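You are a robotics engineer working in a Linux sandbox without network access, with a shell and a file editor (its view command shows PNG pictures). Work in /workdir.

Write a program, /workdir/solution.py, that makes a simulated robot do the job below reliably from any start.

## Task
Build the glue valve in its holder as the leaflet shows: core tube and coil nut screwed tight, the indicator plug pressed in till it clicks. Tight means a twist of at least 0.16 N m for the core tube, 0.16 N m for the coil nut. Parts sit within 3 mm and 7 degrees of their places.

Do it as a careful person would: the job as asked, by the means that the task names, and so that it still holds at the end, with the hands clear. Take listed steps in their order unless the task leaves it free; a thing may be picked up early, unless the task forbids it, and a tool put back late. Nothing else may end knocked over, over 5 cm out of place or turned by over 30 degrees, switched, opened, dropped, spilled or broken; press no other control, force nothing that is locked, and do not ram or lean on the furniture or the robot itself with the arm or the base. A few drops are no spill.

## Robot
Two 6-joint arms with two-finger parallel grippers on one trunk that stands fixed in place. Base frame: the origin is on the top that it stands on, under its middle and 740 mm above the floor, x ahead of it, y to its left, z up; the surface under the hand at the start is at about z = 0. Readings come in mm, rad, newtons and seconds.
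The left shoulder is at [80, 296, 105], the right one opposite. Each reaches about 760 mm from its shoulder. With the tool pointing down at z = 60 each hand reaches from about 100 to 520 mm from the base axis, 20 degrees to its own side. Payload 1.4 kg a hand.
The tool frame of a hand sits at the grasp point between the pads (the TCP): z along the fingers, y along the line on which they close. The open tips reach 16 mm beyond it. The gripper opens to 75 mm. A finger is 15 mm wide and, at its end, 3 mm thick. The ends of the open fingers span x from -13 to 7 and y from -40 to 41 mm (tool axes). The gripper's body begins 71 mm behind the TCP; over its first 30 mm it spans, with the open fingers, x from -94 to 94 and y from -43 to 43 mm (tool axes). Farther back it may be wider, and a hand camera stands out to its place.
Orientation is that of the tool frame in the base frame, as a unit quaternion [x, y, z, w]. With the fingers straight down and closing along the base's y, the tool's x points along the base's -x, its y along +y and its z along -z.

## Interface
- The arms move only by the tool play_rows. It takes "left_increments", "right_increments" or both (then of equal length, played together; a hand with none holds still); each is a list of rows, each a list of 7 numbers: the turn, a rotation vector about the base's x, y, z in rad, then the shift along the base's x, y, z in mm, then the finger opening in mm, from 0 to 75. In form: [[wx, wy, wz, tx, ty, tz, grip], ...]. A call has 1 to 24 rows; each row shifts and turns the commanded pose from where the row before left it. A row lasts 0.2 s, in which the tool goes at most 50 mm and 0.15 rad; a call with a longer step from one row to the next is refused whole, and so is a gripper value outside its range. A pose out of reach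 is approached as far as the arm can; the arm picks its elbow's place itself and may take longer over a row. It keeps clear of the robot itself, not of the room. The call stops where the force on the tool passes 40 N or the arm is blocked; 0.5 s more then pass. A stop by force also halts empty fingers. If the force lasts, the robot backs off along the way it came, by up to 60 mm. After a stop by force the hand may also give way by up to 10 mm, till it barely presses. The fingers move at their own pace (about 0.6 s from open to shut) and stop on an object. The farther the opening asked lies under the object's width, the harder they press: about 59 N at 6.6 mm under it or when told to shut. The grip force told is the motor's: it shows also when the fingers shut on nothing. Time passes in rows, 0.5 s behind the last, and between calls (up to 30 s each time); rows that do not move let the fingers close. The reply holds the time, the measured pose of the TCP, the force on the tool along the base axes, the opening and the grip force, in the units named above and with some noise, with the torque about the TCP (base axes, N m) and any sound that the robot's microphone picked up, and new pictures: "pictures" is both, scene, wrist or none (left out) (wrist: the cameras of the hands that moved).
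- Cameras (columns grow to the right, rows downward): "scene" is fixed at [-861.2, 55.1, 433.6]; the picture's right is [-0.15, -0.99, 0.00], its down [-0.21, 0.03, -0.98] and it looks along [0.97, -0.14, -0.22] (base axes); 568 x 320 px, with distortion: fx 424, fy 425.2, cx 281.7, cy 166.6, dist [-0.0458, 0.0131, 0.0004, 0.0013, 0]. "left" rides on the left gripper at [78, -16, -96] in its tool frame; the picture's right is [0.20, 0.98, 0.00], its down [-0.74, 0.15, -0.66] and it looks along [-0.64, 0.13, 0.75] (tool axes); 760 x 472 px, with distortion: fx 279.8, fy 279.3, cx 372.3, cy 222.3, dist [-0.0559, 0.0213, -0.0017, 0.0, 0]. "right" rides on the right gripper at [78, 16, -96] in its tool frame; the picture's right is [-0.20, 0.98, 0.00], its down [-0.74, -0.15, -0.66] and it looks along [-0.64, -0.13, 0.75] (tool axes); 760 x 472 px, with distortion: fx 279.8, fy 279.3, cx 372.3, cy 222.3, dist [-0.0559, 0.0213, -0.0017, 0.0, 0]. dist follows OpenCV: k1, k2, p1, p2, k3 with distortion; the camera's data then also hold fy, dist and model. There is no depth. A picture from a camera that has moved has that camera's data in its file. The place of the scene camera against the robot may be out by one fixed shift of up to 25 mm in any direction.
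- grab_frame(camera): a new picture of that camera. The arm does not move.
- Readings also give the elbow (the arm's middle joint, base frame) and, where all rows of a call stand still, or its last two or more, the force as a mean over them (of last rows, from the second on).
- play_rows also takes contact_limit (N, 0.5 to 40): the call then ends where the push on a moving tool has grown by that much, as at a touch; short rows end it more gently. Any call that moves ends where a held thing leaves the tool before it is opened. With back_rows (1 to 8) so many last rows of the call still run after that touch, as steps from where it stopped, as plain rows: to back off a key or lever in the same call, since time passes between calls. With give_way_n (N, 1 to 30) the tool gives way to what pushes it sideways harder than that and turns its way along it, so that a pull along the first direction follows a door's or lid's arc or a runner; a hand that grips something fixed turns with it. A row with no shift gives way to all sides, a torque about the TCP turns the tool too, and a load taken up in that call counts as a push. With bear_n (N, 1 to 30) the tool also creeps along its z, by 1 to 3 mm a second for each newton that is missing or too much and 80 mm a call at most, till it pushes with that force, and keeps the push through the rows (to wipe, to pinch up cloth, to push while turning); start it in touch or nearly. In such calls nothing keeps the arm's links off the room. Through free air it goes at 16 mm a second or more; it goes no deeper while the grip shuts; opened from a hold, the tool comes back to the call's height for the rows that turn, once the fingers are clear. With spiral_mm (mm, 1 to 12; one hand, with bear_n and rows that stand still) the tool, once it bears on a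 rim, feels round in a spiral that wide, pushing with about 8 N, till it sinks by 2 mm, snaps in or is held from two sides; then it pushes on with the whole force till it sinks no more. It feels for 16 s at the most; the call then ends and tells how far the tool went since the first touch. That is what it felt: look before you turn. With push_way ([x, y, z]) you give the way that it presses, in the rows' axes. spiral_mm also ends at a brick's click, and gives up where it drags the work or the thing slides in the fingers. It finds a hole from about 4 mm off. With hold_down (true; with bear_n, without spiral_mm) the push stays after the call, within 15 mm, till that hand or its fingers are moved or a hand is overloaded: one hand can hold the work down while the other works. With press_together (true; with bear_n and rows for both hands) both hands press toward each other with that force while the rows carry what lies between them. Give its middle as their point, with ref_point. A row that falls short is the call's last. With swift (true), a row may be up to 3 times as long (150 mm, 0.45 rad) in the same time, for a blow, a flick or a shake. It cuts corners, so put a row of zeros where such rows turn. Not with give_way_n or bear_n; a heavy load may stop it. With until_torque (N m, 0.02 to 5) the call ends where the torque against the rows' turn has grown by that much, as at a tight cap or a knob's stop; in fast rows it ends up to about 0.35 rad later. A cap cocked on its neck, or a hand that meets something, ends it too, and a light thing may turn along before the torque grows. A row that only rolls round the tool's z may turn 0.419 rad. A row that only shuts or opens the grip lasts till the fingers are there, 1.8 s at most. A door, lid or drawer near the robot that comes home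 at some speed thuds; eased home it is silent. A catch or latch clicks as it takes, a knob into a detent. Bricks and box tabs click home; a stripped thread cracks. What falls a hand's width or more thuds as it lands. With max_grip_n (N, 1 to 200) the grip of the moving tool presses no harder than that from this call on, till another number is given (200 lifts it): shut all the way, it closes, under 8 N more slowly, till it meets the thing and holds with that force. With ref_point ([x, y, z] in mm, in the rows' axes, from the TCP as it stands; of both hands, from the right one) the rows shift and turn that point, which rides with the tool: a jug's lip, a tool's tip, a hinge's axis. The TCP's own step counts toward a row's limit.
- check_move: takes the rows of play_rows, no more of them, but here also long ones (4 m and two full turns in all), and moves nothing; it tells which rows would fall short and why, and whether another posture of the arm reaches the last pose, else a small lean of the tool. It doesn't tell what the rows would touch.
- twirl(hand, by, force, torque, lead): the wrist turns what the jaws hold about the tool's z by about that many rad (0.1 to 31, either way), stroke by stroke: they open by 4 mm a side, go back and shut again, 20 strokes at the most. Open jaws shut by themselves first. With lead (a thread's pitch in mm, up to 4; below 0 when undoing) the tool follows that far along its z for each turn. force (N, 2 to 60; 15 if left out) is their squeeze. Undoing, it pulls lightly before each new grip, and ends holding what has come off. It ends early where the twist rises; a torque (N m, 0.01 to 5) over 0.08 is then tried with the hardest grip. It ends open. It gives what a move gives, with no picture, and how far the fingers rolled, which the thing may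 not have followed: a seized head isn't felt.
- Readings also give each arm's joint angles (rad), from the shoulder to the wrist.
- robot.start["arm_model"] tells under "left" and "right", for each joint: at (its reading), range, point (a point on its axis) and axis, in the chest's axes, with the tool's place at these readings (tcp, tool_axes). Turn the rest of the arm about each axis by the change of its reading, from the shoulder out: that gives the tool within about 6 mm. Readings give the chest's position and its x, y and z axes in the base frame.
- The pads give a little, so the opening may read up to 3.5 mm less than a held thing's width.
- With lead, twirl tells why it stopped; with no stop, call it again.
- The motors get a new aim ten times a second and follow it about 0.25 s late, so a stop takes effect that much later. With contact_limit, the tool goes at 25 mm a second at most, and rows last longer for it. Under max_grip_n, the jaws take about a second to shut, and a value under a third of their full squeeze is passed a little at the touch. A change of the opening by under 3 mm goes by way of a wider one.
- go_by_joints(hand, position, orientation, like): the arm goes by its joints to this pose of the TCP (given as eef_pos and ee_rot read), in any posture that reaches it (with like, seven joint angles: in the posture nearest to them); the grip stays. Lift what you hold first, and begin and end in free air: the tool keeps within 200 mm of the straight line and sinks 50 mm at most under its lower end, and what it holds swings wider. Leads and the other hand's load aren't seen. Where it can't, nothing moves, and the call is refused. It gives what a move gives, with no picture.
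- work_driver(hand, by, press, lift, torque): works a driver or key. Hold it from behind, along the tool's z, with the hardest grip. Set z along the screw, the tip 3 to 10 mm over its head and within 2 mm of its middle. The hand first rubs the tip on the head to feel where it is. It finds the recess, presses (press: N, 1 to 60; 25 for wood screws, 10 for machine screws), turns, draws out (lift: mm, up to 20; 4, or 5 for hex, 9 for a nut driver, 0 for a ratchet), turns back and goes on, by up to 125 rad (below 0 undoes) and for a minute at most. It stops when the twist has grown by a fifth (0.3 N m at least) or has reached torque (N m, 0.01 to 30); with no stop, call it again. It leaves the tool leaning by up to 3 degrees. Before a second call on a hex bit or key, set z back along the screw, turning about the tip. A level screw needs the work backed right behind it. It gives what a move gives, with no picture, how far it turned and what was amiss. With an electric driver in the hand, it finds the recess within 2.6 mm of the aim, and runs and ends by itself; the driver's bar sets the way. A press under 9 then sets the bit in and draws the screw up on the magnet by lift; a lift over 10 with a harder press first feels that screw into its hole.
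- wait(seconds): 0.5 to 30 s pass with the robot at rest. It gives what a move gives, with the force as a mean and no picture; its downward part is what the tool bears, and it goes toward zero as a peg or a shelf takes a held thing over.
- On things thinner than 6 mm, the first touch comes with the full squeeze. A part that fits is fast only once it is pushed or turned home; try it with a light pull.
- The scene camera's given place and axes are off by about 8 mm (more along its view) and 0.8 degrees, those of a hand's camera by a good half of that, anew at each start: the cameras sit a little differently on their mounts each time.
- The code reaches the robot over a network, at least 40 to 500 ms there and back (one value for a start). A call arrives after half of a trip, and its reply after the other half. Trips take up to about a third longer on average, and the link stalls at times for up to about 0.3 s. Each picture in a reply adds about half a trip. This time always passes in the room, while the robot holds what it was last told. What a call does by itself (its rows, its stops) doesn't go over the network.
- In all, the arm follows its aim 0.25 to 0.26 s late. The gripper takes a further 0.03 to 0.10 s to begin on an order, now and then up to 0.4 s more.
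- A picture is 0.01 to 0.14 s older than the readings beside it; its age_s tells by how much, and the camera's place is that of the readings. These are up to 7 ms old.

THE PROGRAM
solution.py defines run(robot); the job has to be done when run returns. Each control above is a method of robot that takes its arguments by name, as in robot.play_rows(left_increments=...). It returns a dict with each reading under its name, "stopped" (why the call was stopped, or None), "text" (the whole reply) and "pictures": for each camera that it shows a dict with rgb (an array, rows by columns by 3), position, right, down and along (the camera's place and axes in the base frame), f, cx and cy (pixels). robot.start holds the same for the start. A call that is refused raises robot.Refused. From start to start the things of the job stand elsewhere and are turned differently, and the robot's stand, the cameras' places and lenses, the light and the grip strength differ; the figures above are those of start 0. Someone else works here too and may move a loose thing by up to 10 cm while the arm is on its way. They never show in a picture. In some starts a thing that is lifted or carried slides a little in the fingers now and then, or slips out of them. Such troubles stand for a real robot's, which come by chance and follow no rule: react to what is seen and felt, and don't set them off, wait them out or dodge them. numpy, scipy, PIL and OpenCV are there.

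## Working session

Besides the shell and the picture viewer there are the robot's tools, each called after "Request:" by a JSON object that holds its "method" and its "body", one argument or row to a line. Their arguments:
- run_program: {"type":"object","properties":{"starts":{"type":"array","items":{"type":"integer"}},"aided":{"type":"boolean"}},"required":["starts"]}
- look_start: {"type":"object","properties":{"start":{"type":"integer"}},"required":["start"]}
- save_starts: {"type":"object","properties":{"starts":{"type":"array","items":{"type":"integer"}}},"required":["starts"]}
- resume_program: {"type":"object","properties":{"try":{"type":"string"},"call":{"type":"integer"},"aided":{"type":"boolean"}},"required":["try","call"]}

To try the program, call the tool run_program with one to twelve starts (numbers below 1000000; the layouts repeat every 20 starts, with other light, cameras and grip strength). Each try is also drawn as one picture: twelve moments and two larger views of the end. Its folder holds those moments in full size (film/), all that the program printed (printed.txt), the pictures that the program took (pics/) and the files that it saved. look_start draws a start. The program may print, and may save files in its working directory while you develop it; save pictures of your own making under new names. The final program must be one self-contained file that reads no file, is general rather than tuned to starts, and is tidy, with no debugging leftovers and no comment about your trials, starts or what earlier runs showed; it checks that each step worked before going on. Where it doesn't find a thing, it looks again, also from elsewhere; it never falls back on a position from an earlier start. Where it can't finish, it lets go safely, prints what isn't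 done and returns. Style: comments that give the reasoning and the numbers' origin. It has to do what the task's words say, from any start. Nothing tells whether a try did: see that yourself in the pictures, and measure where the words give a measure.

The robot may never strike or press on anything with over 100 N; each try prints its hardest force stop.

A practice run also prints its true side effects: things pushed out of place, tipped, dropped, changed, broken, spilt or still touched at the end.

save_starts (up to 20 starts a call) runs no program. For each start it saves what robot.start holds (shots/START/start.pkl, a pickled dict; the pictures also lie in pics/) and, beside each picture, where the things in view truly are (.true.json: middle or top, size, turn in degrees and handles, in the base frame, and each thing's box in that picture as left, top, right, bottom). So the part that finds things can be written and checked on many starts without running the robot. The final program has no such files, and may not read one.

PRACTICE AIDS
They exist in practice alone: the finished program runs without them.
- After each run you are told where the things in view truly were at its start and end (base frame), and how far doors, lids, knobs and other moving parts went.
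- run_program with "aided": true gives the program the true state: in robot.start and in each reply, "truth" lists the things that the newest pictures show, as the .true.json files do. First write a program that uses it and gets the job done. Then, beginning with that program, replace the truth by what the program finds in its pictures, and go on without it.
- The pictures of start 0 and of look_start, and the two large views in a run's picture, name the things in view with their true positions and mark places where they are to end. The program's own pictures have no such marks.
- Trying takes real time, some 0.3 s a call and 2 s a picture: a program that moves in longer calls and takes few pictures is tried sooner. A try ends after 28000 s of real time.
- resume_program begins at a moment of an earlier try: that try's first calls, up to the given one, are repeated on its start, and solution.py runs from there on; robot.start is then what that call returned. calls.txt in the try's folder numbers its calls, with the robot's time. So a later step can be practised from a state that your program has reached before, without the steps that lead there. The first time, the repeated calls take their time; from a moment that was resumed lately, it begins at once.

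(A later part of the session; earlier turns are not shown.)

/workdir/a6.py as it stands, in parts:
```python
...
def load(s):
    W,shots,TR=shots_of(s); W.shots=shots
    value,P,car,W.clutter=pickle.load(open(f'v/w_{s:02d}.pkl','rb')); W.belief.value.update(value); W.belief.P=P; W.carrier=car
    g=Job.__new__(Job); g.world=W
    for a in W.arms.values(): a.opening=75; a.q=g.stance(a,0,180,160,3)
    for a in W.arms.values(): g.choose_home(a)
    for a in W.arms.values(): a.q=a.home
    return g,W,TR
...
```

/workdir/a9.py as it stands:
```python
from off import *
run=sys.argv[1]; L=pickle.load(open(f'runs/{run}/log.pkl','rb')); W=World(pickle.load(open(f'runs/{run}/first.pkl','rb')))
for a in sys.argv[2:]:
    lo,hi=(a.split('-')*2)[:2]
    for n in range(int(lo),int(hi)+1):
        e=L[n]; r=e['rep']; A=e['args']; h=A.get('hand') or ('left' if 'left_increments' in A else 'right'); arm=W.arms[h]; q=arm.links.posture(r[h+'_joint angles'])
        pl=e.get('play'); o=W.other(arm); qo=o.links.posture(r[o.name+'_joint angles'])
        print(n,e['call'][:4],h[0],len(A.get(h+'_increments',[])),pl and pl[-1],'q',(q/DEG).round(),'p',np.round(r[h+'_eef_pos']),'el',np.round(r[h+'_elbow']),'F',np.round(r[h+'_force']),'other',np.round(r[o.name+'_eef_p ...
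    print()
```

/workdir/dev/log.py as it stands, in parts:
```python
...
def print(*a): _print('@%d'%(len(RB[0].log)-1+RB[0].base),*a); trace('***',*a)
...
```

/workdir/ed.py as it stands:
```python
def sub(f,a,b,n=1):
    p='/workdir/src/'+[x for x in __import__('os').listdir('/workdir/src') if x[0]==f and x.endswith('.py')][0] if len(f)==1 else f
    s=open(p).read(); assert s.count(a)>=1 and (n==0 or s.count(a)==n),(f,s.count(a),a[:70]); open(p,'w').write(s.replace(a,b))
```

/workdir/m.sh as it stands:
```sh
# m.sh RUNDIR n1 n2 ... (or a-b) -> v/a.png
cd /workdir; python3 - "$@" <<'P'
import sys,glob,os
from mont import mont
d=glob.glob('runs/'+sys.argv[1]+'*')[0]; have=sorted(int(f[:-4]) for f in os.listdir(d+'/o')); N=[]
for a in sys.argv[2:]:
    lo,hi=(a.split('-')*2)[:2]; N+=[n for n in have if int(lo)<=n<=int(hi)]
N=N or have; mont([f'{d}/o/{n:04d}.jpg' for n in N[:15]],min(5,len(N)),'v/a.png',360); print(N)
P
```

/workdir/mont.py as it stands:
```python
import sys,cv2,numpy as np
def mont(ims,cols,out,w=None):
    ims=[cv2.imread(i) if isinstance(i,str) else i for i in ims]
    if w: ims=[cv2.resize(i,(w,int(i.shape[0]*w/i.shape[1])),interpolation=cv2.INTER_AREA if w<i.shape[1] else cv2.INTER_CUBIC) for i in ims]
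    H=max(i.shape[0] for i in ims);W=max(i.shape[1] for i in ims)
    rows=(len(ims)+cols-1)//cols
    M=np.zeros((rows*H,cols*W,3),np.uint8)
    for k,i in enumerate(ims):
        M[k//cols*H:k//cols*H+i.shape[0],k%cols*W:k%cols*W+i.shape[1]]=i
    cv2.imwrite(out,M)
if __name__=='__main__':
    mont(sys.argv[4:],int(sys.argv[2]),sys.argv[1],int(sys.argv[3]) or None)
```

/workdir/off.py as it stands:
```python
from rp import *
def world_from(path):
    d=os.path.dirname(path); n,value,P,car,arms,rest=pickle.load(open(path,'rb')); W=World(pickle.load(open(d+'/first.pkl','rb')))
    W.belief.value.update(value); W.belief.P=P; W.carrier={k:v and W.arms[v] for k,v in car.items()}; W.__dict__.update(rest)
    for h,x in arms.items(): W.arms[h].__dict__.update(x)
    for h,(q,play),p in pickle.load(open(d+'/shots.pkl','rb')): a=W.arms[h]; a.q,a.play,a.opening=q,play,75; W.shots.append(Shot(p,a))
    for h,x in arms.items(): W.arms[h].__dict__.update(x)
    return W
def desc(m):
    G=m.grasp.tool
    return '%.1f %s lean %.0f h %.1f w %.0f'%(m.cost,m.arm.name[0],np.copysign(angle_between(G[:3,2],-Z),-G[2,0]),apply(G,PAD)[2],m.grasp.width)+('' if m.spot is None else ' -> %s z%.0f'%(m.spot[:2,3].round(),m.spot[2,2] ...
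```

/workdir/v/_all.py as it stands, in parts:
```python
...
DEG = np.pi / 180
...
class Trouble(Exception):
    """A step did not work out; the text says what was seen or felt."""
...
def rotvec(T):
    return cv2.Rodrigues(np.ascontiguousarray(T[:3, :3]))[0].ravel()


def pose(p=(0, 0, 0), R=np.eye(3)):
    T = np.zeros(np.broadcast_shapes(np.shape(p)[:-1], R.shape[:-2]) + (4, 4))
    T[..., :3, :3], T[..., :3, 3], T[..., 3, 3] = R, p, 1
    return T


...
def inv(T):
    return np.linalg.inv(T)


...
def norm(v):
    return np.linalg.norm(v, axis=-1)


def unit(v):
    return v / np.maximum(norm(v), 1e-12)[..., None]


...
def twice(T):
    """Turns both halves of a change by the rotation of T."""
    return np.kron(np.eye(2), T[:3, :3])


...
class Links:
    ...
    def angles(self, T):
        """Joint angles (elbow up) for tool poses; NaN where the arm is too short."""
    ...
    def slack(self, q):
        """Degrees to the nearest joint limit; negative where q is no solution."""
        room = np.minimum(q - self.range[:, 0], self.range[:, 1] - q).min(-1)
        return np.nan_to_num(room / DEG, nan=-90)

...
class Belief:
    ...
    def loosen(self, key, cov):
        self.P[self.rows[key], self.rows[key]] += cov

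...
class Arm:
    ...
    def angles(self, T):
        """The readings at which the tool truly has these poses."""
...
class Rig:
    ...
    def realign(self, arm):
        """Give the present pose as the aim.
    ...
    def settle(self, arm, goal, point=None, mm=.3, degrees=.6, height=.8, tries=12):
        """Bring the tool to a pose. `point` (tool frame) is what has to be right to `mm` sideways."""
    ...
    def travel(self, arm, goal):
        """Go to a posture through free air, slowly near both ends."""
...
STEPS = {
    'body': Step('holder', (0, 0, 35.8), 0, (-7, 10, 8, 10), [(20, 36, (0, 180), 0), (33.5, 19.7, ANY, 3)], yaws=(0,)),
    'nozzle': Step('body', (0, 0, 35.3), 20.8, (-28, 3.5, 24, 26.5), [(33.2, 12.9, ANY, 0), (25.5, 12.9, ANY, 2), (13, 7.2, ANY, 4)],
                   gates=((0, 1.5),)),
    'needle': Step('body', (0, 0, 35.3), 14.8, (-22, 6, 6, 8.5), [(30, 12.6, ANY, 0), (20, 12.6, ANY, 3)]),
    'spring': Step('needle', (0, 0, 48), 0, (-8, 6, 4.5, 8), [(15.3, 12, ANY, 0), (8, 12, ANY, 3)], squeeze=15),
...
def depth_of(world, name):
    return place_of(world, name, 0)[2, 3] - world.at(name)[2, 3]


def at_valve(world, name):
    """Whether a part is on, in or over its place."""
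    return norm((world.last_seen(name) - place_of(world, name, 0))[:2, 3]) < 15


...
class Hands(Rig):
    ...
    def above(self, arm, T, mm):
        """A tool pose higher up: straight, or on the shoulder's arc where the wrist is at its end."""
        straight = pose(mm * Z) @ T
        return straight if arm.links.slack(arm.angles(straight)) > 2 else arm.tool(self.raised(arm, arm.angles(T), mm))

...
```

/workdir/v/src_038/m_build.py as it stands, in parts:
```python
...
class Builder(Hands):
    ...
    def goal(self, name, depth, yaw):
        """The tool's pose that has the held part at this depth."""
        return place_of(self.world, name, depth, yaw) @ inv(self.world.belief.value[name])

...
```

```bash
cd /workdir && grep -E ' (insert|hover|expect|seize) nozzle' runs/038_start44/trace.txt | cut -c1-200; grep -E ' (insert|expect|seize) nozzle' runs/038_start50/trace.txt | cut -c1-200; grep -E '^3[5-9][0-9] ' runs/038_start50/trace.txt | cut -c1-200;  ./m.sh 038_start50 355-400
```

```text
133 l expect nozzle hol=0.82/1.5 noz=0.70/0.8 |  z -0.0 tilt 0.0 | true [496, 24, 17] foot 0 tilt 0 yaw 125
136 l expect nozzle hol=0.85/1.4 noz=0.66/0.7 |  z -0.0 tilt 0.0 | true [496, 24, 17] foot 0 tilt 0 yaw 125
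141 l expect nozzle hol=0.85/1.2 noz=0.61/0.9 |  z -0.0 tilt 0.0 | true [496, 24, 17] foot 0 tilt 0 yaw 125
143 l seize nozzle hol=0.85/1.2 noz=0.59/1.1 |  z -0.1 tilt 0.2 | true [496, 24, 17] foot 0 tilt 1 yaw 125
145 l expect nozzle hol=0.82/1.2 noz=0.71/1.0 |  z 29.8 tilt 0.6 | true [495, 25, 47] foot 30 tilt 1 yaw 125
148 l expect nozzle hol=0.64/2.1 noz=0.73/0.8 bod=0.56/0.8 | xy [-3.4  -6.65] depth -22.9 sd [0.49 0.53 0.47] z 62.8 tilt 1.8 | true [369, -68, 79] foot 61 tilt 2 yaw 109
168 l hover nozzle hol=0.64/0.9 noz=0.66/0.6 bod=0.49/0.7 | xy [0.43 0.7 ] depth -3.1 sd [0.37 0.38 0.39] z 42.9 tilt 0.3 | true [377, -72, 59] foot 42 tilt 1 yaw 108
169 r hover nozzle hol=0.62/1.1 bod=0.52/0.4 | xy [0.37 0.63] depth -3.1 sd [0.39 0.38 0.4 ] z 42.9 tilt 0.3 | true [377, -72, 59] foot 42 tilt 1 yaw 108
171 l insert nozzle hol=0.65/0.7 noz=0.63/0.6 bod=0.50/0.5 | xy [0.67 0.9 ] depth -2.9 sd [0.35 0.35 0.36] z 42.7 tilt 0.2 | true [377, -72, 59] foot 42 tilt 1 yaw 108
177 l hover nozzle hol=0.63/0.9 noz=0.67/0.6 bod=0.49/0.6 | xy [0.35 0.59] depth -3.1 sd [0.35 0.35 0.36] z 43.0 tilt 0.1 | true [377, -72, 59] foot 42 tilt 1 yaw 108
178 r hover nozzle hol=0.62/0.9 bod=0.49/0.4 | xy [0.34 0.57] depth -3.2 sd [0.36 0.36 0.38] z 43.0 tilt 0.1 | true [377, -72, 59] foot 42 tilt 1 yaw 108
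180 l insert nozzle hol=0.63/0.8 noz=0.67/0.6 bod=0.50/0.6 | xy [0.53 0.77] depth -3.0 sd [0.34 0.33 0.35] z 42.9 tilt 0.1 | true [377, -72, 59] foot 42 tilt 1 yaw 108
184 l hover nozzle hol=0.63/1.1 noz=0.68/0.5 bod=0.53/0.7 | xy [0.27 1.06] depth -3.2 sd [0.33 0.33 0.34] z 43.0 tilt 0.2 | true [377, -72, 59] foot 42 tilt 1 yaw 107
185 r hover nozzle hol=0.60/0.8 bod=0.50/0.4 | xy [0.25 1.04] depth -3.2 sd [0.35 0.34 0.37] z 43.1 tilt 0.2 | true [377, -72, 59] foot 42 tilt 1 yaw 107
187 l insert nozzle hol=0.62/1.7 noz=0.69/0.6 bod=0.50/0.6 | xy [0.37 1.1 ] depth -3.0 sd [0.32 0.32 0.33] z 42.9 tilt 0.2 | true [377, -72, 59] foot 42 tilt 1 yaw 107
192 l hover nozzle hol=0.63/1.0 noz=0.71/0.6 bod=0.51/0.6 | xy [-0.   -0.83] depth -2.8 sd [0.32 0.32 0.34] z 42.7 tilt 0.5 | true [375, -71, 59] foot 42 tilt 0 yaw 106
193 r hover nozzle hol=0.59/0.8 bod=0.51/0.4 | xy [-0.01 -0.84] depth -2.8 sd [0.34 0.34 0.36] z 42.7 tilt 0.5 | true [375, -71, 59] foot 42 tilt 0 yaw 106
196 l hover nozzle hol=0.63/0.7 noz=0.70/0.5 bod=0.51/0.6 | xy [ 0.16 -0.84] depth -2.9 sd [0.31 0.32 0.33] z 42.8 tilt 0.5 | true [375, -72, 59] foot 42 tilt 1 yaw 105
197 r hover nozzle hol=0.60/0.8 bod=0.50/0.4 | xy [ 0.15 -0.85] depth -2.9 sd [0.33 0.34 0.36] z 42.8 tilt 0.5 | true [375, -72, 59] foot 42 tilt 1 yaw 105
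199 l insert nozzle hol=0.64/1.2 noz=0.73/0.7 bod=0.52/0.6 | xy [-0.25 -0.87] depth -1.4 sd [0.3  0.31 0.32] z 41.3 tilt 0.8 | true [375, -71, 57] foot 40 tilt 1 yaw 105
201 l insert nozzle hol=0.62/1.2 noz=0.70/0.6 bod=0.52/0.8 | xy [-0.69 -1.11] depth 2.9 sd [0.29 0.32 0.32] z 37.1 tilt 0.1 | true [375, -71, 53] foot 36 tilt 1 yaw 102
89 l expect nozzle hol=0.82/1.8 noz=0.61/0.4 |  z 14.4 tilt 91.6 | true [384, 81, 15] foot 8 tilt 90 yaw 133
92 l expect nozzle hol=0.77/1.3 noz=0.70/0.8 |  z 14.4 tilt 91.7 | true [384, 81, 15] foot 8 tilt 90 yaw 133
106 l expect nozzle hol=0.73/2.4 noz=0.67/0.8 |  z 14.4 tilt 91.7 | true [384, 81, 15] foot 8 tilt 90 yaw 133
120 l seize nozzle hol=0.75/1.7 noz=0.64/1.6 |  z 14.8 tilt 92.2 | true [384, 81, 15] foot 8 tilt 90 yaw 133
122 l expect nozzle hol=0.79/2.2 noz=0.74/0.7 |  z 45.4 tilt 92.4 | true [384, 81, 45] foot 38 tilt 90 yaw 133
141 r expect nozzle hol=0.53/2.6 noz=0.67/0.8 |  z 7.3 tilt 89.8 | true [204, -5, 7] foot -2 tilt 90 yaw -1
144 r expect nozzle hol=0.53/1.8 noz=0.69/0.7 |  z 7.2 tilt 89.9 | true [204, -5, 7] foot -2 tilt 90 yaw -1
147 r expect nozzle hol=0.57/1.3 noz=0.70/1.2 |  z 7.3 tilt 89.6 | true [204, -5, 7] foot -2 tilt 90 yaw -1
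149 r seize nozzle hol=0.57/1.1 noz=0.46/0.8 |  z 7.4 tilt 89.6 | true [204, -5, 7] foot -2 tilt 90 yaw 0
151 r expect nozzle hol=0.56/1.3 noz=0.63/1.1 |  z 37.1 tilt 89.5 | true [204, -5, 36] foot 28 tilt 90 yaw 0
155 r expect nozzle hol=0.69/1.8 noz=0.76/0.9 bod=0.63/1.4 | xy [0.25 0.28] depth -28.2 sd [0.46 0.3  0.91] z 67.9 tilt 1.0 | true [375, 30, 85] foot 68 tilt 1 yaw 49
166 r insert nozzle hol=0.70/1.3 bod=0.59/1.1 noz=0.76/0.8 | xy [0.37 0.78] depth 1.0 sd [0.36 0.2  0.86] z 38.8 tilt 0.4 | true [376, 30, 56] foot 39 tilt 0 yaw 48
182 r insert nozzle hol=0.72/0.8 bod=0.60/0.9 noz=0.79/0.7 | xy [0.61 0.59] depth 1.0 sd [0.32 0.18 0.81] z 38.7 tilt 0.9 | true [375, 29, 57] foot 39 tilt 1 yaw 49
190 r insert nozzle hol=0.70/1.2 bod=0.62/1.2 noz=0.78/0.7 | xy [0.13 0.88] depth 1.2 sd [0.31 0.17 0.79] z 38.4 tilt 0.5 | true [376, 30, 56] foot 39 tilt 0 yaw 48
237 r insert nozzle hol=0.71/1.2 bod=0.61/1.0 noz=0.75/0.5 | xy [0.49 0.05] depth 1.3 sd [0.3  0.16 0.75] z 38.4 tilt 0.1 | true [375, 29, 56] foot 39 tilt 1 yaw 48
239 r insert nozzle hol=0.70/1.0 bod=0.60/1.0 noz=0.75/0.5 | xy [-0.27  0.44] depth 1.2 sd [0.3  0.16 0.74] z 38.4 tilt 0.3 | true [375, 30, 56] foot 39 tilt 1 yaw 47
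350 bring (no spring)
356 l expect tube hol=0.54/1.0 tub=0.48/0.3 |  z -0.1 tilt 0.1 | true [311, -96, 33] foot 0 tilt 0 yaw 117
359 l expect tube hol=0.52/1.3 tub=0.55/1.1 |  z -0.1 tilt 0.1 | true [311, -96, 33] foot 0 tilt 0 yaw 117
366 l expect tube hol=0.51/1.5 tub=0.58/1.0 |  z -0.1 tilt 0.1 | true [311, -96, 33] foot 0 tilt 0 yaw 117
368 l seize tube hol=0.52/1.0 tub=0.49/1.0 |  z -0.1 tilt 0.2 | true [311, -95, 33] foot 0 tilt 1 yaw 117
370 l expect tube hol=0.56/1.3 tub=0.16/1.1 |  z 27.9 tilt 0.5 | true [310, -93, 47] foot 14 tilt 0 yaw 113
372 l recover tube hol=0.57/1.3 tub=0.18/1.0 |  z 53.2 tilt 0.7 | true [309, -92, 72] foot 39 tilt 1 yaw 113
376 l put_down tube hol=0.74/0.5 tub=0.17/1.1 |  z 13.9 tilt 0.1 | true [324, 290, 33] foot 0 tilt 0 yaw 172
390 l put_down tube hol=0.73/2.0 tub=0.18/1.4 |  z 13.2 tilt 0.5 | true [324, 290, 33] foot 0 tilt 0 yaw 172
394 l put_down tube hol=0.76/1.4 tub=0.23/1.9 |  z 14.3 tilt 0.6 | true [324, 290, 33] foot 0 tilt 0 yaw 172
398 lookout (no tube)
[356, 359, 366, 368, 370, 372, 376, 390, 394, 398]
```

View /workdir/v/a.png

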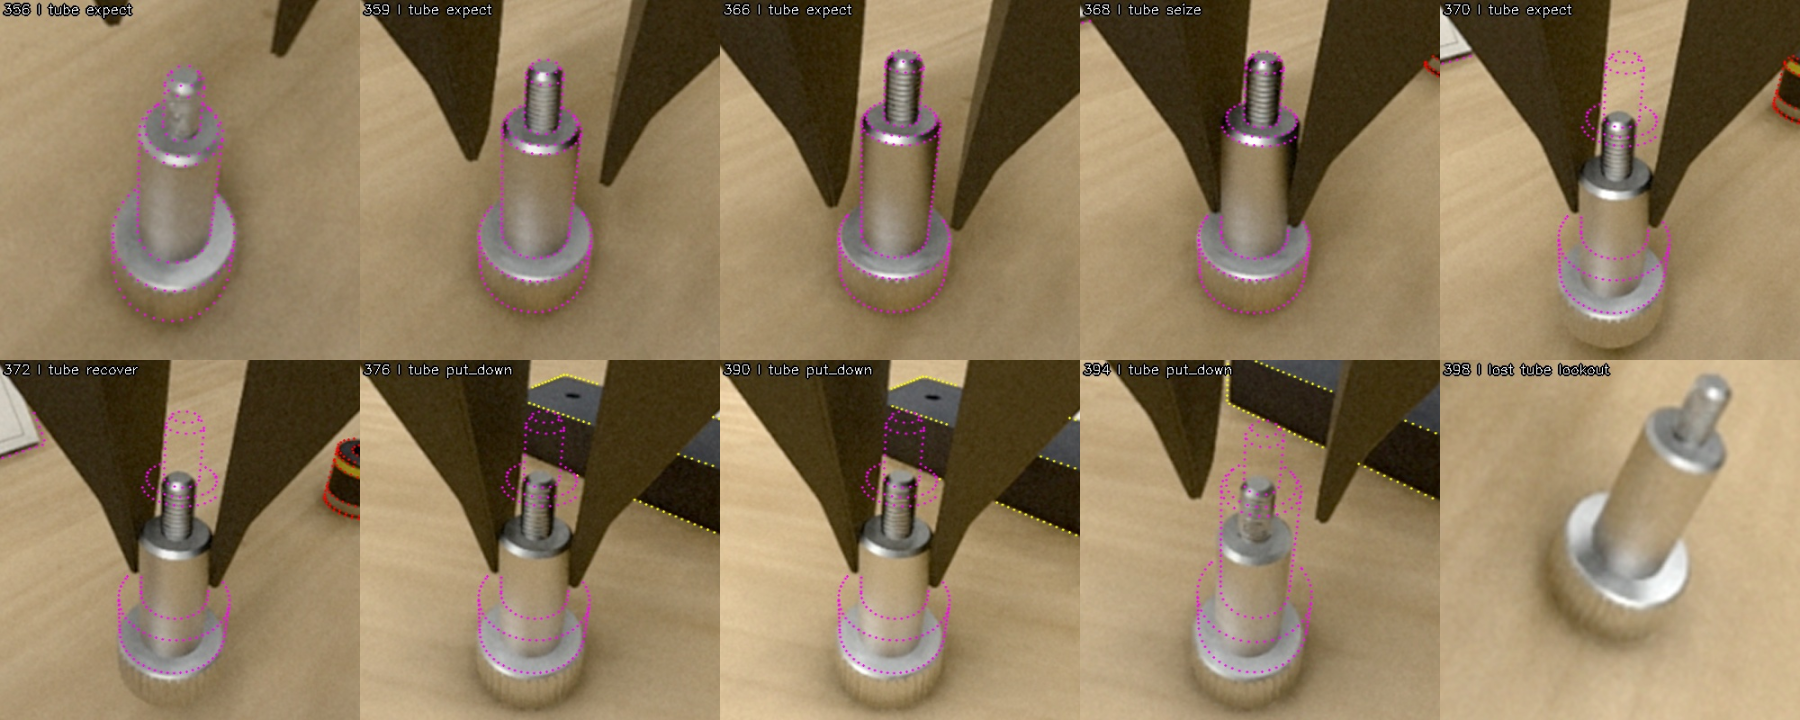

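```bash
cd /workdir && python3 a9.py 038_start44 144-160; python3 - <<'E'
from off import *
L=pickle.load(open('runs/038_start44/log.pkl','rb'))
for i in (146,147):
    p=L[i].get('play')
    if p: print(i,(p[3][-4:]/DEG).round(1),(p[4]/DEG).round(1))
    print(L[i]['rep']['text'][:900])
E
grep -h -E 'expect.*depth' runs/03[68]*/trace.txt | awk '{print $4,$0}' | sed -E 's/ [0-9]+ (.) expect.*xy/ \1/; s/sd .*//' | sort | awk '{k=$1; a[k]=a[k] " |" $2 $3 $4 $5 $6 $7 $8} END{for(k in a) print k, a[k]}' | sed 's/depth/ /g'
```

```text
144 play l 9 follow q [-32.  48.  49.  62.   1.  -1.] p [494.  28.  73.] el [244. 187. 282.] F [-3.  2. -0.] other [ 153. -463.  159.] 
145 play l 1 picture q [-32.  48.  49.  62.   1.  -1.] p [493.  29.  72.] el [244. 186. 281.] F [-3.  2. -1.] other [ 153. -463.  159.] 
146 play l 12 follow q [-49.  39.  57.  64.   1.  -2.] p [369. -62. 107.] el [181. 161. 311.] F [-2.  2. -0.] other [ 153. -463.  159.] 
147 go_b l 0 None q [-49.  39.  57.  65.   1.  -2.] p [368. -61. 106.] el [181. 160. 311.] F [ 1.  0. -0.] other [ 153. -463.  159.] 
148 play l 1 picture q [-49.  39.  57.  65.   1.  -2.] p [368. -61. 106.] el [181. 160. 311.] F [ 1. -2.  1.] other [ 153. -463.  159.] 
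149 play r 20 follow q [-21.   2. 109.  81. -52. -59.] p [ 300. -275.  140.] el [  87. -310.  369.] F [-0. -0.  1.] other [368. -61. 106.] 
150 go_b r 0 None q [-21.   2. 109.  81. -52. -59.] p [ 300. -275.  140.] el [  87. -310.  369.] F [ 0. -1. -0.] other [368. -61. 106.] 
151 play r 1 picture q [-21.   2. 109.  81. -52. -59.] p [ 300. -275.  140.] el [  87. -310.  369.] F [ 1.  0. -1.] other [368. -61. 106.] 
152 play l 3 pulse q [-49.  38.  58.  62.   1.  -1.] p [373. -65. 107.] el [180. 161. 312.] F [-0. -1.  1.] other [ 300. -275.  140.] 
153 play l 3 pulse q [-49.  38.  58.  62.   1.  -1.] p [375. -64. 106.] el [181. 162. 312.] F [-1.  1. -0.] other [ 300. -275.  140.] 
154 play l 6 follow q [-49.  37.  64.  57.   1.  -1.] p [375. -64.  89.] el [179. 165. 315.] F [ 4. -3. -0.] other [ 300. -275.  140.] 
155 go_b l 0 None q [-49.  37.  63.  57.   1.  -1.] p [374. -64.  89.] el [179. 165. 315.] F [-0. -0. -0.] other [ 300. -275.  140.] 
156 play l 3 pulse q [-49.  38.  64.  57.   1.  -1.] p [376. -65.  86.] el [179. 164. 314.] F [ 2. -2.  2.] other [ 300. -275.  140.] 
157 play l 3 pulse q [-49.  38.  64.  57.   1.  -1.] p [376. -65.  86.] el [179. 164. 314.] F [ 2. -2.  3.] other [ 300. -275.  140.] 
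158 play l 3 pulse q [-49.  37.  64.  57.   1.  -1.] p [375. -65.  86.] el [179. 164. 314.] F [ 1. -3.  2.] other [ 300. -275.  140.] 
159 play l 3 pulse q [-49.  37.  64.  57.   1.  -1.] p [375. -65.  86.] el [179. 164. 314.] F [-1. -1.  0.] other [ 300. -275.  140.] 
160 play l 3 pulse q [-49.  37.  64.  57.   1.  -1.] p [375. -65.  86.] el [179. 164. 314.] F [ 0. -1.  1.] other [ 300. -275.  140.] 

146 [[-49.1  29.1  56.4  65.1   0.   -2.3]
 [-49.1  36.9  56.4  65.1   0.   -2.3]
 [-49.1  39.8  56.4  65.1   0.   -2.3]
 [-49.1  39.8  56.4  65.1   0.   -2.3]] [-49.1  38.6  56.8  64.4   0.6  -1.7]
time_s: 290.4
left_eef_pos: [369.4, -61.6, 107.4]
left_ee_rot: [0.396, 0.901, -0.08, 0.156]
left_force: [-2.1, 1.8, -0.1]
left_moment: [-0.06, 0.04, 0.01]
left_opening: 11.8
left_grasp_force: 24.2
left_joint angles: [0.857, 0.674, 0.0, 0.991, 1.124, 1.56, 0.03]
left_elbow: [181.0, 161.0, 310.9]
right_eef_pos: [153.4, -463.0, 158.9]
right_ee_rot: [0.477, 0.878, -0.028, 0.026]
right_force: [-0.2, 0.0, 0.0]
right_moment: [0.0, 0.0, 0.04]
right_opening: 75.0
right_grasp_force: 0.0
right_joint angles: [-1.023, -0.211, 0.0, 1.869, 1.41, 1.593, -0.028]
right_elbow: [42.0, -270.0, 362.8]
left joints allow a turn about the tool's z of: [2.094, -2.094]
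chest position: [0.0, 0.1, 105.1]
chest axes: [[1.0, 0.0, 0.0], [0.0, 1.0, 0.0], [0.0, 0.0, 1.0]]
time_s: 291.3
left_eef_pos: [368.3, -61.2, 106.1]
left_ee_rot: [0.397, 0.902, -0.079, 0.153]
left_force: [1.4, 0.2, -0.4]
left_moment: [-0.01, -0.02, -0.02]
left_opening: 11.8
left_grasp_force: 24.6
left_joint angles: [0.857, 0.675, 0.0, 0.993, 1.127, 1.559, 0.03]
left_elbow: [180.9, 160.0, 311.1]
right_eef_pos: [153.4, -463.0, 158.9]
right_ee_rot: [0.477, 0.878, -0.028, 0.026]
right_force: [0.2, 0.5, -0.5]
right_moment: [0.0, -0.01, 0.04]
right_opening: 75.0
right_grasp_force: 0.0
right_joint angles: [-1.023, -0.211, 0.0, 1.869, 1.41, 1.593, -0.028]
right_elbow: [42.0, -270.0, 362.8]
chest position: [0.0, 0.1, 105.1]
chest axes: [[1.0, 0.0, 0.0], [0.0, 1.0, 0.0], [0.0, 0.0, 1.0]]
nut  |l[0.45-2.04] -8.6 |l[1.67-1.94] -10.8 |l[-0.05-0.49] -11.4 |l[-0.26-4.11] -4.6 |l[-0.67-0.27] -12.3 |l[-2.64-3.8] -9.0 |l[-3.65-3.61] -5.2 |l[1.160.21] -15.7 |r[0.06-0.12] 6.8 |r[0.07-0.14] 6.8 |r[0.08-0.16] 6.7 |r[0.09-0.15] 6.7 |r[0.09-0.15] 6.7 |r[0.09-0.17] 6.7 |r[0.96-1.53] -10.4 |r[1.58-2.33] -10.7 |r[-0.03-0.19] 6.7 |r[-0.03-0.23] 6.7 |r[-0.04-0.18] 6.7 |r[-0.63-4.83] -8.1 |r[-0.75-1.52] -7.9 |r[-1.21-0.72] -11.7 |r[-1.62-3.91] -11.3 |r[-2.653.5] -14.8 |r[-2.750.51] -11.4 |r[0.791.19] -13.0
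body  |l[0.53-2.22] -6.7 |l[0.72-1.08] -7.1 |l[2.46-0.16] -8.2 |l[-0.39-0.57] -12.2 |l[-0.43-0.65] -8.7 |l[-1.180.15] -9.2 |l[-3.460.1] -7.4 |l[0.160.1] -9.5 |l[0.742.42] -11.0 |l[1.031.01] -11.5 |l[3.140.2] -9.0 |l[3.330.91] -9.7 |r[0.16-4.19] -6.6 |r[0.5-4.18] -8.2 |r[-0.64-0.86] -10.2 |r[-0.773.78] -16.2 |r[-1.020.16] -11.8 |r[-1.11-2.35] -9.1 |r[-1.35-4.06] -6.4 |r[-1.44-2.12] -10.6 |r[-1.470.81] -10.4
needle  |l[0.84-2.93] -22.9 |l[1.16-0.53] -24.3 |l[1.39-0.11] -25.6 |l[-0.272.3] -25.4 |l[-0.741.17] -20.7 |l[-1.21-2.22] -21.2 |l[-1.83-2.23] -24.0 |l[-4.73-2.45] -22.5 |l[-5.19-1.18] -22.2 |l[0.861.42] -26.6 |r[0.35-0.88] -23.3 |r[0.79-3.88] -23.7 |r[0.91-1.17] -22.3 |r[-1.280.38] -25.5 |r[1.141.76] -28.7 |r[1.821.95] -25.3 |r[2.160.28] -24.7
tube  |l[0.03-2.34] -45.0 |l[0.62-2.48] -45.6 |l[1.29-3.39] -44.2 |l[2.3-1.57] -43.1 |l[3.14-0.76] -45.9 |l[4.29-3.95] -46.8 |l[-0.85-0.33] -45.4 |l[-0.95-1.09] -41.4 |l[-1.8-1.28] -41.7 |l[-2.16-2.74] -41.7 |r[-0.570.94] -45.4 |r[-1.85-1.29] -45.8 |r[-1.881.93] -48.0 |r[-2.08-1.56] -46.5 |r[-3.68-1.44] -44.0 |r[-4.20.88] -44.7 |r[-4.66-1.53] -44.1 |r[1.461.02] -45.5
spring  |l[0.12-0.3] -13.5 |l[0.56-1.71] -14.2 |l[0.56-2.52] -10.0 |l[0.8-1.64] -13.0 |l[0.88-2.51] -13.9 |l[1.27-0.35] -13.4 |l[1.68-1.17] -12.2 |l[1.91-0.08] -13.3 |l[2.1-0.88] -10.6 |l[-0.581.03] -13.0 |l[-1.05-1.02] -13.3 |l[-2.190.24] -11.8 |r[1.2-2.32] -11.6 |r[1.42-2.45] -10.1 |r[-0.26-5.57] -8.3 |r[-1.37-1.36] -12.9 |r[-2.20.41] -12.1 |r[-3.2-1.21] -11.4
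plug  |l[0.84-0.26] -20.8 |l[0.96-3.24] -18.0 |l[1.93-0.02] -17.5 |l[2.13-0.17] -23.9 |l[-0.261.7] -22.1 |l[-0.35-5.64] -15.8 |l[-0.86-1.09] -22.3 |l[-1.01-0.3] -22.9 |l[-1.31-3.6] -19.9 |l[-1.43-5.78] -15.7 |l[-1.63-3.54] -15.6 |r[0.61-1.56] -19.9 |r[-0.31-6.59] -16.3 |r[-0.65-0.59] -24.6 |r[-0.74-2.48] -19.8 |r[-1.53-3.05] -19.5
nozzle  |l[0.85-0.77] -33.2 |l[3.5-0.77] -29.0 |l[6.11-0.85] -36.1 |l[-0.160.67] -35.1 |l[-1.02-0.53] -33.6 |l[-3.4-6.65] -22.9 |l[0.121.56] -31.1 |l[0.250.67] -32.3 |l[0.290.14] -32.3 |l[0.690.59] -34.0 |l[0.790.09] -31.1 |l[1.521.59] -31.7 |r[1.19-0.43] -32.8 |r[-0.57-0.42] -34.0 |r[-0.93-4.67] -31.8 |r[-1.23-0.98] -26.7 |r[-3.95-0.48] -27.5 |r[0.250.28] -28.2 |r[0.50.22] -33.3 |r[3.391.13] -37.0
coil  |l[-1.72-4.85] -16.0 |l[-1.88-1.94] -22.9 |l[-2.96-2.81] -23.9 |l[-3.59-5.55] -18.5 |r[1.12-4.48] -17.5 |r[1.9-1.29] -18.4 |r[3.78-5.73] -20.4 |r[4.12-0.13] -22.7 |r[5.31-6.58] -18.0 |r[-1.42-8.11] -17.4 |r[-2.01-6.71] -18.3 |r[-2.09-0.55] -26.8 |r[-2.41-6.24] -16.7 |r[0.60.31] -25.9 |r[3.252.09] -17.6 |r[5.270.29] -21.7 |r[5.760.1] -16.5
```

```bash
cd /workdir && grep -E 'slipped|left the tool|not seen|not stay|closed to|does not|no free|no place|neither' runs/03[3-8]*/printed.txt | grep -v -E '036_start17.*neither|not to be' | cut -c6-170 | head -60; python3 a9.py 036_start17 203-207
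```

```text
033_start0/printed.txt:@48 body: the body is not seen where it was
033_start0/printed.txt:@162 nozzle: the fingers closed to 19 mm on the nozzle
033_start0/printed.txt:@204 nozzle: the fingers closed to 19 mm on the nozzle
033_start0/printed.txt:@221 nozzle: the nozzle is not seen where it was
033_start0/printed.txt:@244 nozzle: the fingers closed to 19 mm on the nozzle
033_start0/printed.txt:@262 nozzle: the fingers closed to 19 mm on the nozzle
033_start0/printed.txt:@283 nozzle: the fingers closed to 19 mm on the nozzle
033_start0/printed.txt:@294 nozzle: the nozzle is not seen where it was
033_start0/printed.txt:@305 nozzle: the nozzle is not seen where it was
033_start0/printed.txt:@323 nozzle: the fingers closed to 19 mm on the nozzle
033_start0/printed.txt:@343 nozzle: the fingers closed to 19 mm on the nozzle
033_start0/printed.txt:@356 nozzle: the nozzle is not seen where it was
033_start3/printed.txt:@182 nozzle: the fingers closed to 19 mm on the nozzle
033_start3/printed.txt:@204 nozzle: the fingers closed to 19 mm on the nozzle
033_start3/printed.txt:@223 nozzle: the fingers closed to 19 mm on the nozzle
033_start3/printed.txt:@241 nozzle: the fingers closed to 19 mm on the nozzle
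033_start3/printed.txt:@261 nozzle: the fingers closed to 19 mm on the nozzle
033_start3/printed.txt:@280 nozzle: the fingers closed to 19 mm on the nozzle
033_start3/printed.txt:@302 nozzle: the fingers closed to 19 mm on the nozzle
033_start3/printed.txt:@343 nozzle: the fingers closed to 19 mm on the nozzle
033_start3/printed.txt:@362 nozzle: the fingers closed to 19 mm on the nozzle
033_start3/printed.txt:@377 nozzle: the nozzle is not seen where it was
033_start3/printed.txt:@412 nozzle: the fingers closed to 19 mm on the nozzle
033_start4/printed.txt:@137 nozzle: the plug is not seen where it was
033_start4/printed.txt:@177 nozzle: the plug is not seen where it was
033_start4/printed.txt:@220 nozzle: the plug is not seen where it was
033_start4/printed.txt:@260 nozzle: the plug is not seen where it was
033_start4/printed.txt:@819 ! play_rows stopped in row 9 (right hand): the held thing left the tool; the commanded pose is now the measured one []
033_start4/printed.txt:@820 ! go_by_joints stopped (right hand): the held thing left the tool; the commanded pose is now the measured one []
033_start4/printed.txt:@820 nut: the right arm stopped: the nut slipped out
033_start6/printed.txt:@153 nozzle: the fingers closed to 19 mm on the nozzle
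033_start6/printed.txt:@164 nozzle: the nozzle is not seen where it was
033_start6/printed.txt:@202 nozzle: the fingers closed to 19 mm on the nozzle
033_start6/printed.txt:@219 nozzle: the nozzle is not seen where it was
033_start6/printed.txt:@233 nozzle: the nozzle is not seen where it was
033_start6/printed.txt:@250 nozzle: the nozzle is not seen where it was
033_start6/printed.txt:@260 nozzle: the nozzle is not seen where it was
033_start6/printed.txt:@276 nozzle: the fingers closed to 19 mm on the nozzle
033_start6/printed.txt:@298 nozzle: the fingers closed to 19 mm on the nozzle
033_start6/printed.txt:@317 nozzle: the fingers closed to 19 mm on the nozzle
033_start6/printed.txt:@335 nozzle: the fingers closed to 19 mm on the nozzle
033_start7/printed.txt:@205 nozzle: the fingers closed to 19 mm on the nozzle
033_start7/printed.txt:@215 nozzle: the nozzle is not seen where it was
033_start7/printed.txt:@246 nozzle: the fingers closed to 19 mm on the nozzle
033_start7/printed.txt:@264 nozzle: the fingers closed to 19 mm on the nozzle
033_start7/printed.txt:@288 nozzle: the fingers closed to 19 mm on the nozzle
033_start7/printed.txt:@298 nozzle: the nozzle is not seen where it was
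033_start7/printed.txt:@312 nozzle: the nozzle is not seen where it was
033_start7/printed.txt:@338 nozzle: the fingers closed to 19 mm on the nozzle
033_start7/printed.txt:@379 nozzle: the fingers closed to 19 mm on the nozzle
033_start7/printed.txt:@398 nozzle: the fingers closed to 19 mm on the nozzle
033_start7/printed.txt:@418 nozzle: the nozzle is not seen where it was
033_start8/printed.txt:@133 nozzle: the nozzle is not seen where it was
033_start8/printed.txt:@155 nozzle: the fingers closed to 19 mm on the nozzle
033_start8/printed.txt:@188 nozzle: the fingers closed to 19 mm on the nozzle
033_start8/printed.txt:@215 nozzle: the fingers closed to 19 mm on the nozzle
033_start8/printed.txt:@237 nozzle: the fingers closed to 19 mm on the nozzle
033_start8/printed.txt:@250 nozzle: the nozzle is not seen where it was
033_start8/printed.txt:@282 nozzle: the fingers closed to 19 mm on the nozzle
033_start8/printed.txt:@306 nozzle: the fingers closed to 19 mm on the nozzle
203 play r 1 picture q [ 72.  23. 101.  44.  27.  68.] p [216.  58.  18.] el [  98. -182.  348.] F [0. 2. 0.] other [161. 478. 162.] 
204 play r 1 fingers q [ 72.  23. 101.  44.  27.  68.] p [216.  58.  18.] el [  98. -182.  348.] F [-1.  1.  0.] other [161. 478. 162.] 
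205 play r 1 picture q [ 72.  23. 102.  44.  27.  68.] p [216.  58.  18.] el [  98. -182.  348.] F [-1.  0.  1.] other [161. 478. 162.] 
206 play r 9 None q [72. 21. 97. 51. 27. 68.] p [217.  57.  49.] el [  96. -191.  351.] F [-1. -1. -0.] other [161. 478. 162.] stopped in row 9 (right hand): the held thing left the tool; the commanded pose is now the
207 go_b r 0 None q [72. 21. 97. 51. 27. 68.] p [217.  57.  49.] el [  96. -191.  351.] F [-0.  1. -0.] other [161. 478. 162.] 
```

```bash
cd /workdir && grep -E 'left the tool|not seen|not stay|does not|no free|no place' runs/03[4-8]*/printed.txt | cut -c6-150 | head -50; python3 a9.py 033_start4 817-820; grep -A14 -E '^81[0-9] ' runs/033_start4/trace.txt | cut -c1-180 | tail -24
```

```text
034_start11/printed.txt:@252 nozzle: the nozzle does not go in
034_start3/printed.txt:@301 tube: no free way for the left arm
034_start7/printed.txt:@201 nozzle: the nozzle did not stay in the valve
034_start8/printed.txt:@403 coil: the coil is not seen where it was
034_start8/printed.txt:@791 plug: it does not click
034_start9/printed.txt:@543 nut: the nut is not seen where it was
035_start1/printed.txt:@567 nut: no free way for the left arm
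035_start1/printed.txt:@583 nut: the nut is not seen where it was
035_start1/printed.txt:@903 plug: it does not click
035_start14/printed.txt:@558 nut: the nut is not seen where it was
035_start15/printed.txt:@333 tube: no free way for the left arm
035_start15/printed.txt:@481 coil: no free way for the left arm
035_start16/printed.txt:@526 coil: the coil is not seen where it was
035_start16/printed.txt:@553 coil: the coil is not seen where it was
035_start2/printed.txt:@449 coil: no free way for the left arm
035_start5/printed.txt:@250 spring: the spring did not stay in the valve
035_start5/printed.txt:@559 spring: the spring is not seen where it was
035_start5/printed.txt:@683 spring: the spring is not seen where it was
035_start5/printed.txt:@751 spring: the spring is not seen where it was
035_start5/printed.txt:@1030 spring: the spring is not seen where it was
036_start17/printed.txt:@206 ! play_rows stopped in row 9 (right hand): the held thing left the tool; the commanded pose is now the measured one 
036_start18/printed.txt:@420 coil: the coil is not seen where it was
036_start19/printed.txt:@445 ! play_rows stopped in row 4 (left hand): the held thing left the tool; the commanded pose is now the measured one [
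036_start19/printed.txt:@446 tube: the left arm stopped: stopped in row 4 (left hand): the held thing left the tool; the commanded pose is now th
036_start25/printed.txt:@395 tube: the tube does not go in
036_start26/printed.txt:@169 needle: the needle is not seen where it was
036_start26/printed.txt:@177 needle: the needle is not seen where it was
036_start26/printed.txt:@188 needle: the needle is not seen where it was
036_start27/printed.txt:@50 body: the needle is not seen where it was
036_start27/printed.txt:@207 needle: the needle is not seen where it was
036_start30/printed.txt:@353 spring: the plug is not seen where it was
036_start30/printed.txt:@1058 plug: the plug is not seen where it was
036_start30/printed.txt:@1554 plug: the plug is not seen where it was
037_start17/printed.txt:@234 needle: the needle is not seen where it was
038_start46/printed.txt:@175 needle: the needle is not seen where it was
038_start50/printed.txt:@370 tube: the tube is not seen where it was
038_start52/printed.txt:@199 needle: the needle is not seen where it was
038_start53/printed.txt:@505 nut: the nut is not seen where it was
817 play r 1 fingers q [ 29.  52.  58.  68. -14.  93.] p [450.   9.  19.] el [ 260. -191.  268.] F [-2. -1.  1.] other [229. 335. 157.] 
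818 play r 1 picture q [ 29.  52.  58.  68. -14.  93.] p [450.   9.  19.] el [ 260. -191.  268.] F [-2. -1. -0.] other [229. 335. 157.] 
819 play r 9 None q [ 29.  51.  52.  74. -14.  93.] p [451.   9.  52.] el [ 258. -192.  271.] F [ 1. -0.  1.] other [229. 335. 157.] stopped in row 9 (right hand): the held thing left the tool; the commanded pose is now the
820 go_b r 0 None q [ 29.  51.  52.  74. -14.  93.] p [451.   9.  52.] el [ 258. -192.  271.] F [-0.  0. -0.] other [229. 335. 157.] stopped (right hand): the held thing left the tool; the commanded pose is now the measured

811 r expect nut hol=0.67/0.8 nut=0.63/0.3 |  z -2.0 tilt 0.1 | true [453, 8, 8] foot 0 tilt 0 yaw 152
816 r expect nut hol=0.60/1.2 nut=0.63/0.3 |  z -2.0 tilt 0.1 | true [453, 8, 8] foot 0 tilt 0 yaw 152
818 r take nut hol=0.60/0.8 nut=0.67/1.1 |  z -2.0 tilt 0.1 | true [452, 8, 8] foot 0 tilt 0 yaw 152
*** ! play_rows stopped in row 9 (right hand): the held thing left the tool; the commanded pose is now the measured one []
*** ! go_by_joints stopped (right hand): the held thing left the tool; the commanded pose is now the measured one []
*** nut: the right arm stopped: the nut slipped out
find nut 1 (np.float64(0.36), np.int64(1), array([451.,   1.,   5.]), np.float64(1.0)) ([448.0, 8.0, 8.0], 0)
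828 lookout (no nut)
lookout [451.   1.   9.] ('left', array([247.,   4., 136.]))
find nut 2 (np.float64(1.03), np.int64(2), array([450.,   2.,   5.]), np.float64(1.0)) ([448.0, 8.0, 8.0], 0)
plan nut 7.4 right lean 15.0 at [451.   1.  -3.] None
834 r expect nut hol=0.66/1.7 nut=0.61/1.9 |  z -2.6 tilt 0.0 | true [448, 8, 8] foot 0 tilt 0 yaw 148
838 r expect nut hol=0.53/0.7 nut=0.61/2.0 |  z -2.6 tilt 0.0 | true [448, 8, 8] foot 0 tilt 0 yaw 148
843 r expect nut hol=0.48/0.8 nut=0.61/0.9 |  z -2.6 tilt 0.0 | true [448, 8, 8] foot 0 tilt 0 yaw 148
847 r take nut hol=0.48/0.9 nut=0.66/1.3 |  z -2.4 tilt 0.3 | true [448, 8, 8] foot 0 tilt 1 yaw 148
849 r expect nut hol=0.51/0.6 nut=0.64/0.7 |  z 28.2 tilt 0.3 | true [448, 7, 38] foot 30 tilt 1 yaw 148
852 r expect nut hol=0.63/1.2 nut=0.63/0.6 tub=0.50/0.4 | xy [-0.25 -2.04] depth -7.9 sd [0.39 0.27 0.39] z 124.6 tilt 0.5 | true [372, -70, 134] foot 126 tilt 1 yaw 87
```

```bash
cd /workdir && cat ed.py && python3 - <<'E'
from ed import sub
sub('g', '''            fit, arm = self.fit(shot, name), self.carrier[name]
            for scale in (1, 9) if arm is shot.arm else ():
                if scale == 1 or fit.quality < .4:
                    slid = self.fit(shot, name, scale * twice(arm.T) @ self.slip(name) @ twice(arm.T).T)
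                    if slid.count >= 25 and slid.quality > max(1.3 * fit.quality, .38):
                        self.belief.loosen(name, scale * self.slip(name))
                        fit = slid
''', '''            fit = self.fit(shot, name)
            if self.carrier[name] is shot.arm:
                fit = self.refit(shot, name, fit, [(0, 1)])
                # In the valve too little of a part shows to tell a far slip from chance.
                if fit.quality < .4 and not (at_valve(self, name) and depth_of(self, name) > STEPS[name].clear + 5):
                    fit = self.refit(shot, name, fit, [(6, 1), (12, 1), (18, 1), (0, 9)])
''')
sub('g', '''    def track(self, shot, names=None):''', '''    def refit(self, shot, name, fit, guesses):
        """The fit of a held part, or a clearly better one: slid down by some mm, and with `slip` scaled."""
        tool, held, slip = shot.arm.T, self.belief.value[name], self.slip(name)
        best = max(1.3 * fit.quality, .38), fit, held, 0
        for mm, scale in guesses:
            self.belief.value[name] = moved = pose(-mm * unit(tool[2, :3] * [1, 0, 1])) @ held
            slid = self.fit(shot, name, scale * twice(tool) @ slip @ twice(tool).T)
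            if slid.count >= 25 and slid.quality > best[0]:
                best = slid.quality, slid, moved, scale
        _, fit, self.belief.value[name], scale = best
        self.belief.loosen(name, scale * slip)
        return fit

    def track(self, shot, names=None):''')
sub('j', "if arm.links.slack(path).min() < -2:", "if arm.links.slack(path).min() < min(arm.links.slack(arm.q), 0) - 2:")
sub('j', "min(42, 8 + .6 * min(s, marks[-1] - s))) < marks[-1] - 3:", "min(42, 8 + .6 * s, 4 + .4 * (marks[-1] - s))) < marks[-1] - 3:")
sub('m', "self.travel(arm, arm.angles(self.goal(name, step.clear - 3, yaw)))", "self.travel(arm, arm.angles(self.above(arm, self.goal(name, step.clear, yaw), 6)))")
sub('m', '''        for _ in range(3):
            self.realign(arm)
            self.settle(arm, over(), nose''', '''        for _ in range(3):
            if norm(rotvec(over() @ inv(arm.T))) > 12 * DEG:        # such a turn, here, would lever the valve
                raise Trouble('the %s has turned in the fingers' % name)
            self.realign(arm)
            self.settle(arm, over(), nose''')
E
sed -n '/def hover/,/def offer(/p' src/m_build.py
```

```text
def sub(f,a,b,n=1):
    p='/workdir/src/'+[x for x in __import__('os').listdir('/workdir/src') if x[0]==f and x.endswith('.py')][0] if len(f)==1 else f
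    s=open(p).read(); assert s.count(a)>=1 and (n==0 or s.count(a)==n),(f,s.count(a),a[:70]); open(p,'w').write(s.replace(a,b))
    def hover(self, arm, name, place, eyes, ease=1):
        """Hold the part so that 3 mm of the shoulder's swing alone bring the tool to place()."""
        nose = apply(self.world.belief.value[name], STEPS[name].nose * Z)
        over = lambda: arm.tool(self.raised(arm, arm.angles(place()), 3.))
        if arm.T[2, 3] - over()[2, 3] > 9:
            self.settle(arm, pose((arm.T[2, 3] - place()[2, 3]) * Z) @ place(), nose, 1, 1.5, 3)
            self.line(arm, pose(3 * Z) @ over(), 4)
        for _ in range(3):
            if norm(rotvec(over() @ inv(arm.T))) > 12 * DEG:        # such a turn, here, would lever the valve
                raise Trouble('the %s has turned in the fingers' % name)
            self.realign(arm)
            self.settle(arm, over(), nose, .35 * ease, 1.2, 1.2)
            for eye in eyes:
                self.look(eye)
            if self.settle(arm, over(), nose, .5 * ease, 1.5, 1.5, tries=0):
                break

    def offer(self, arm, name, place, eyes):
```

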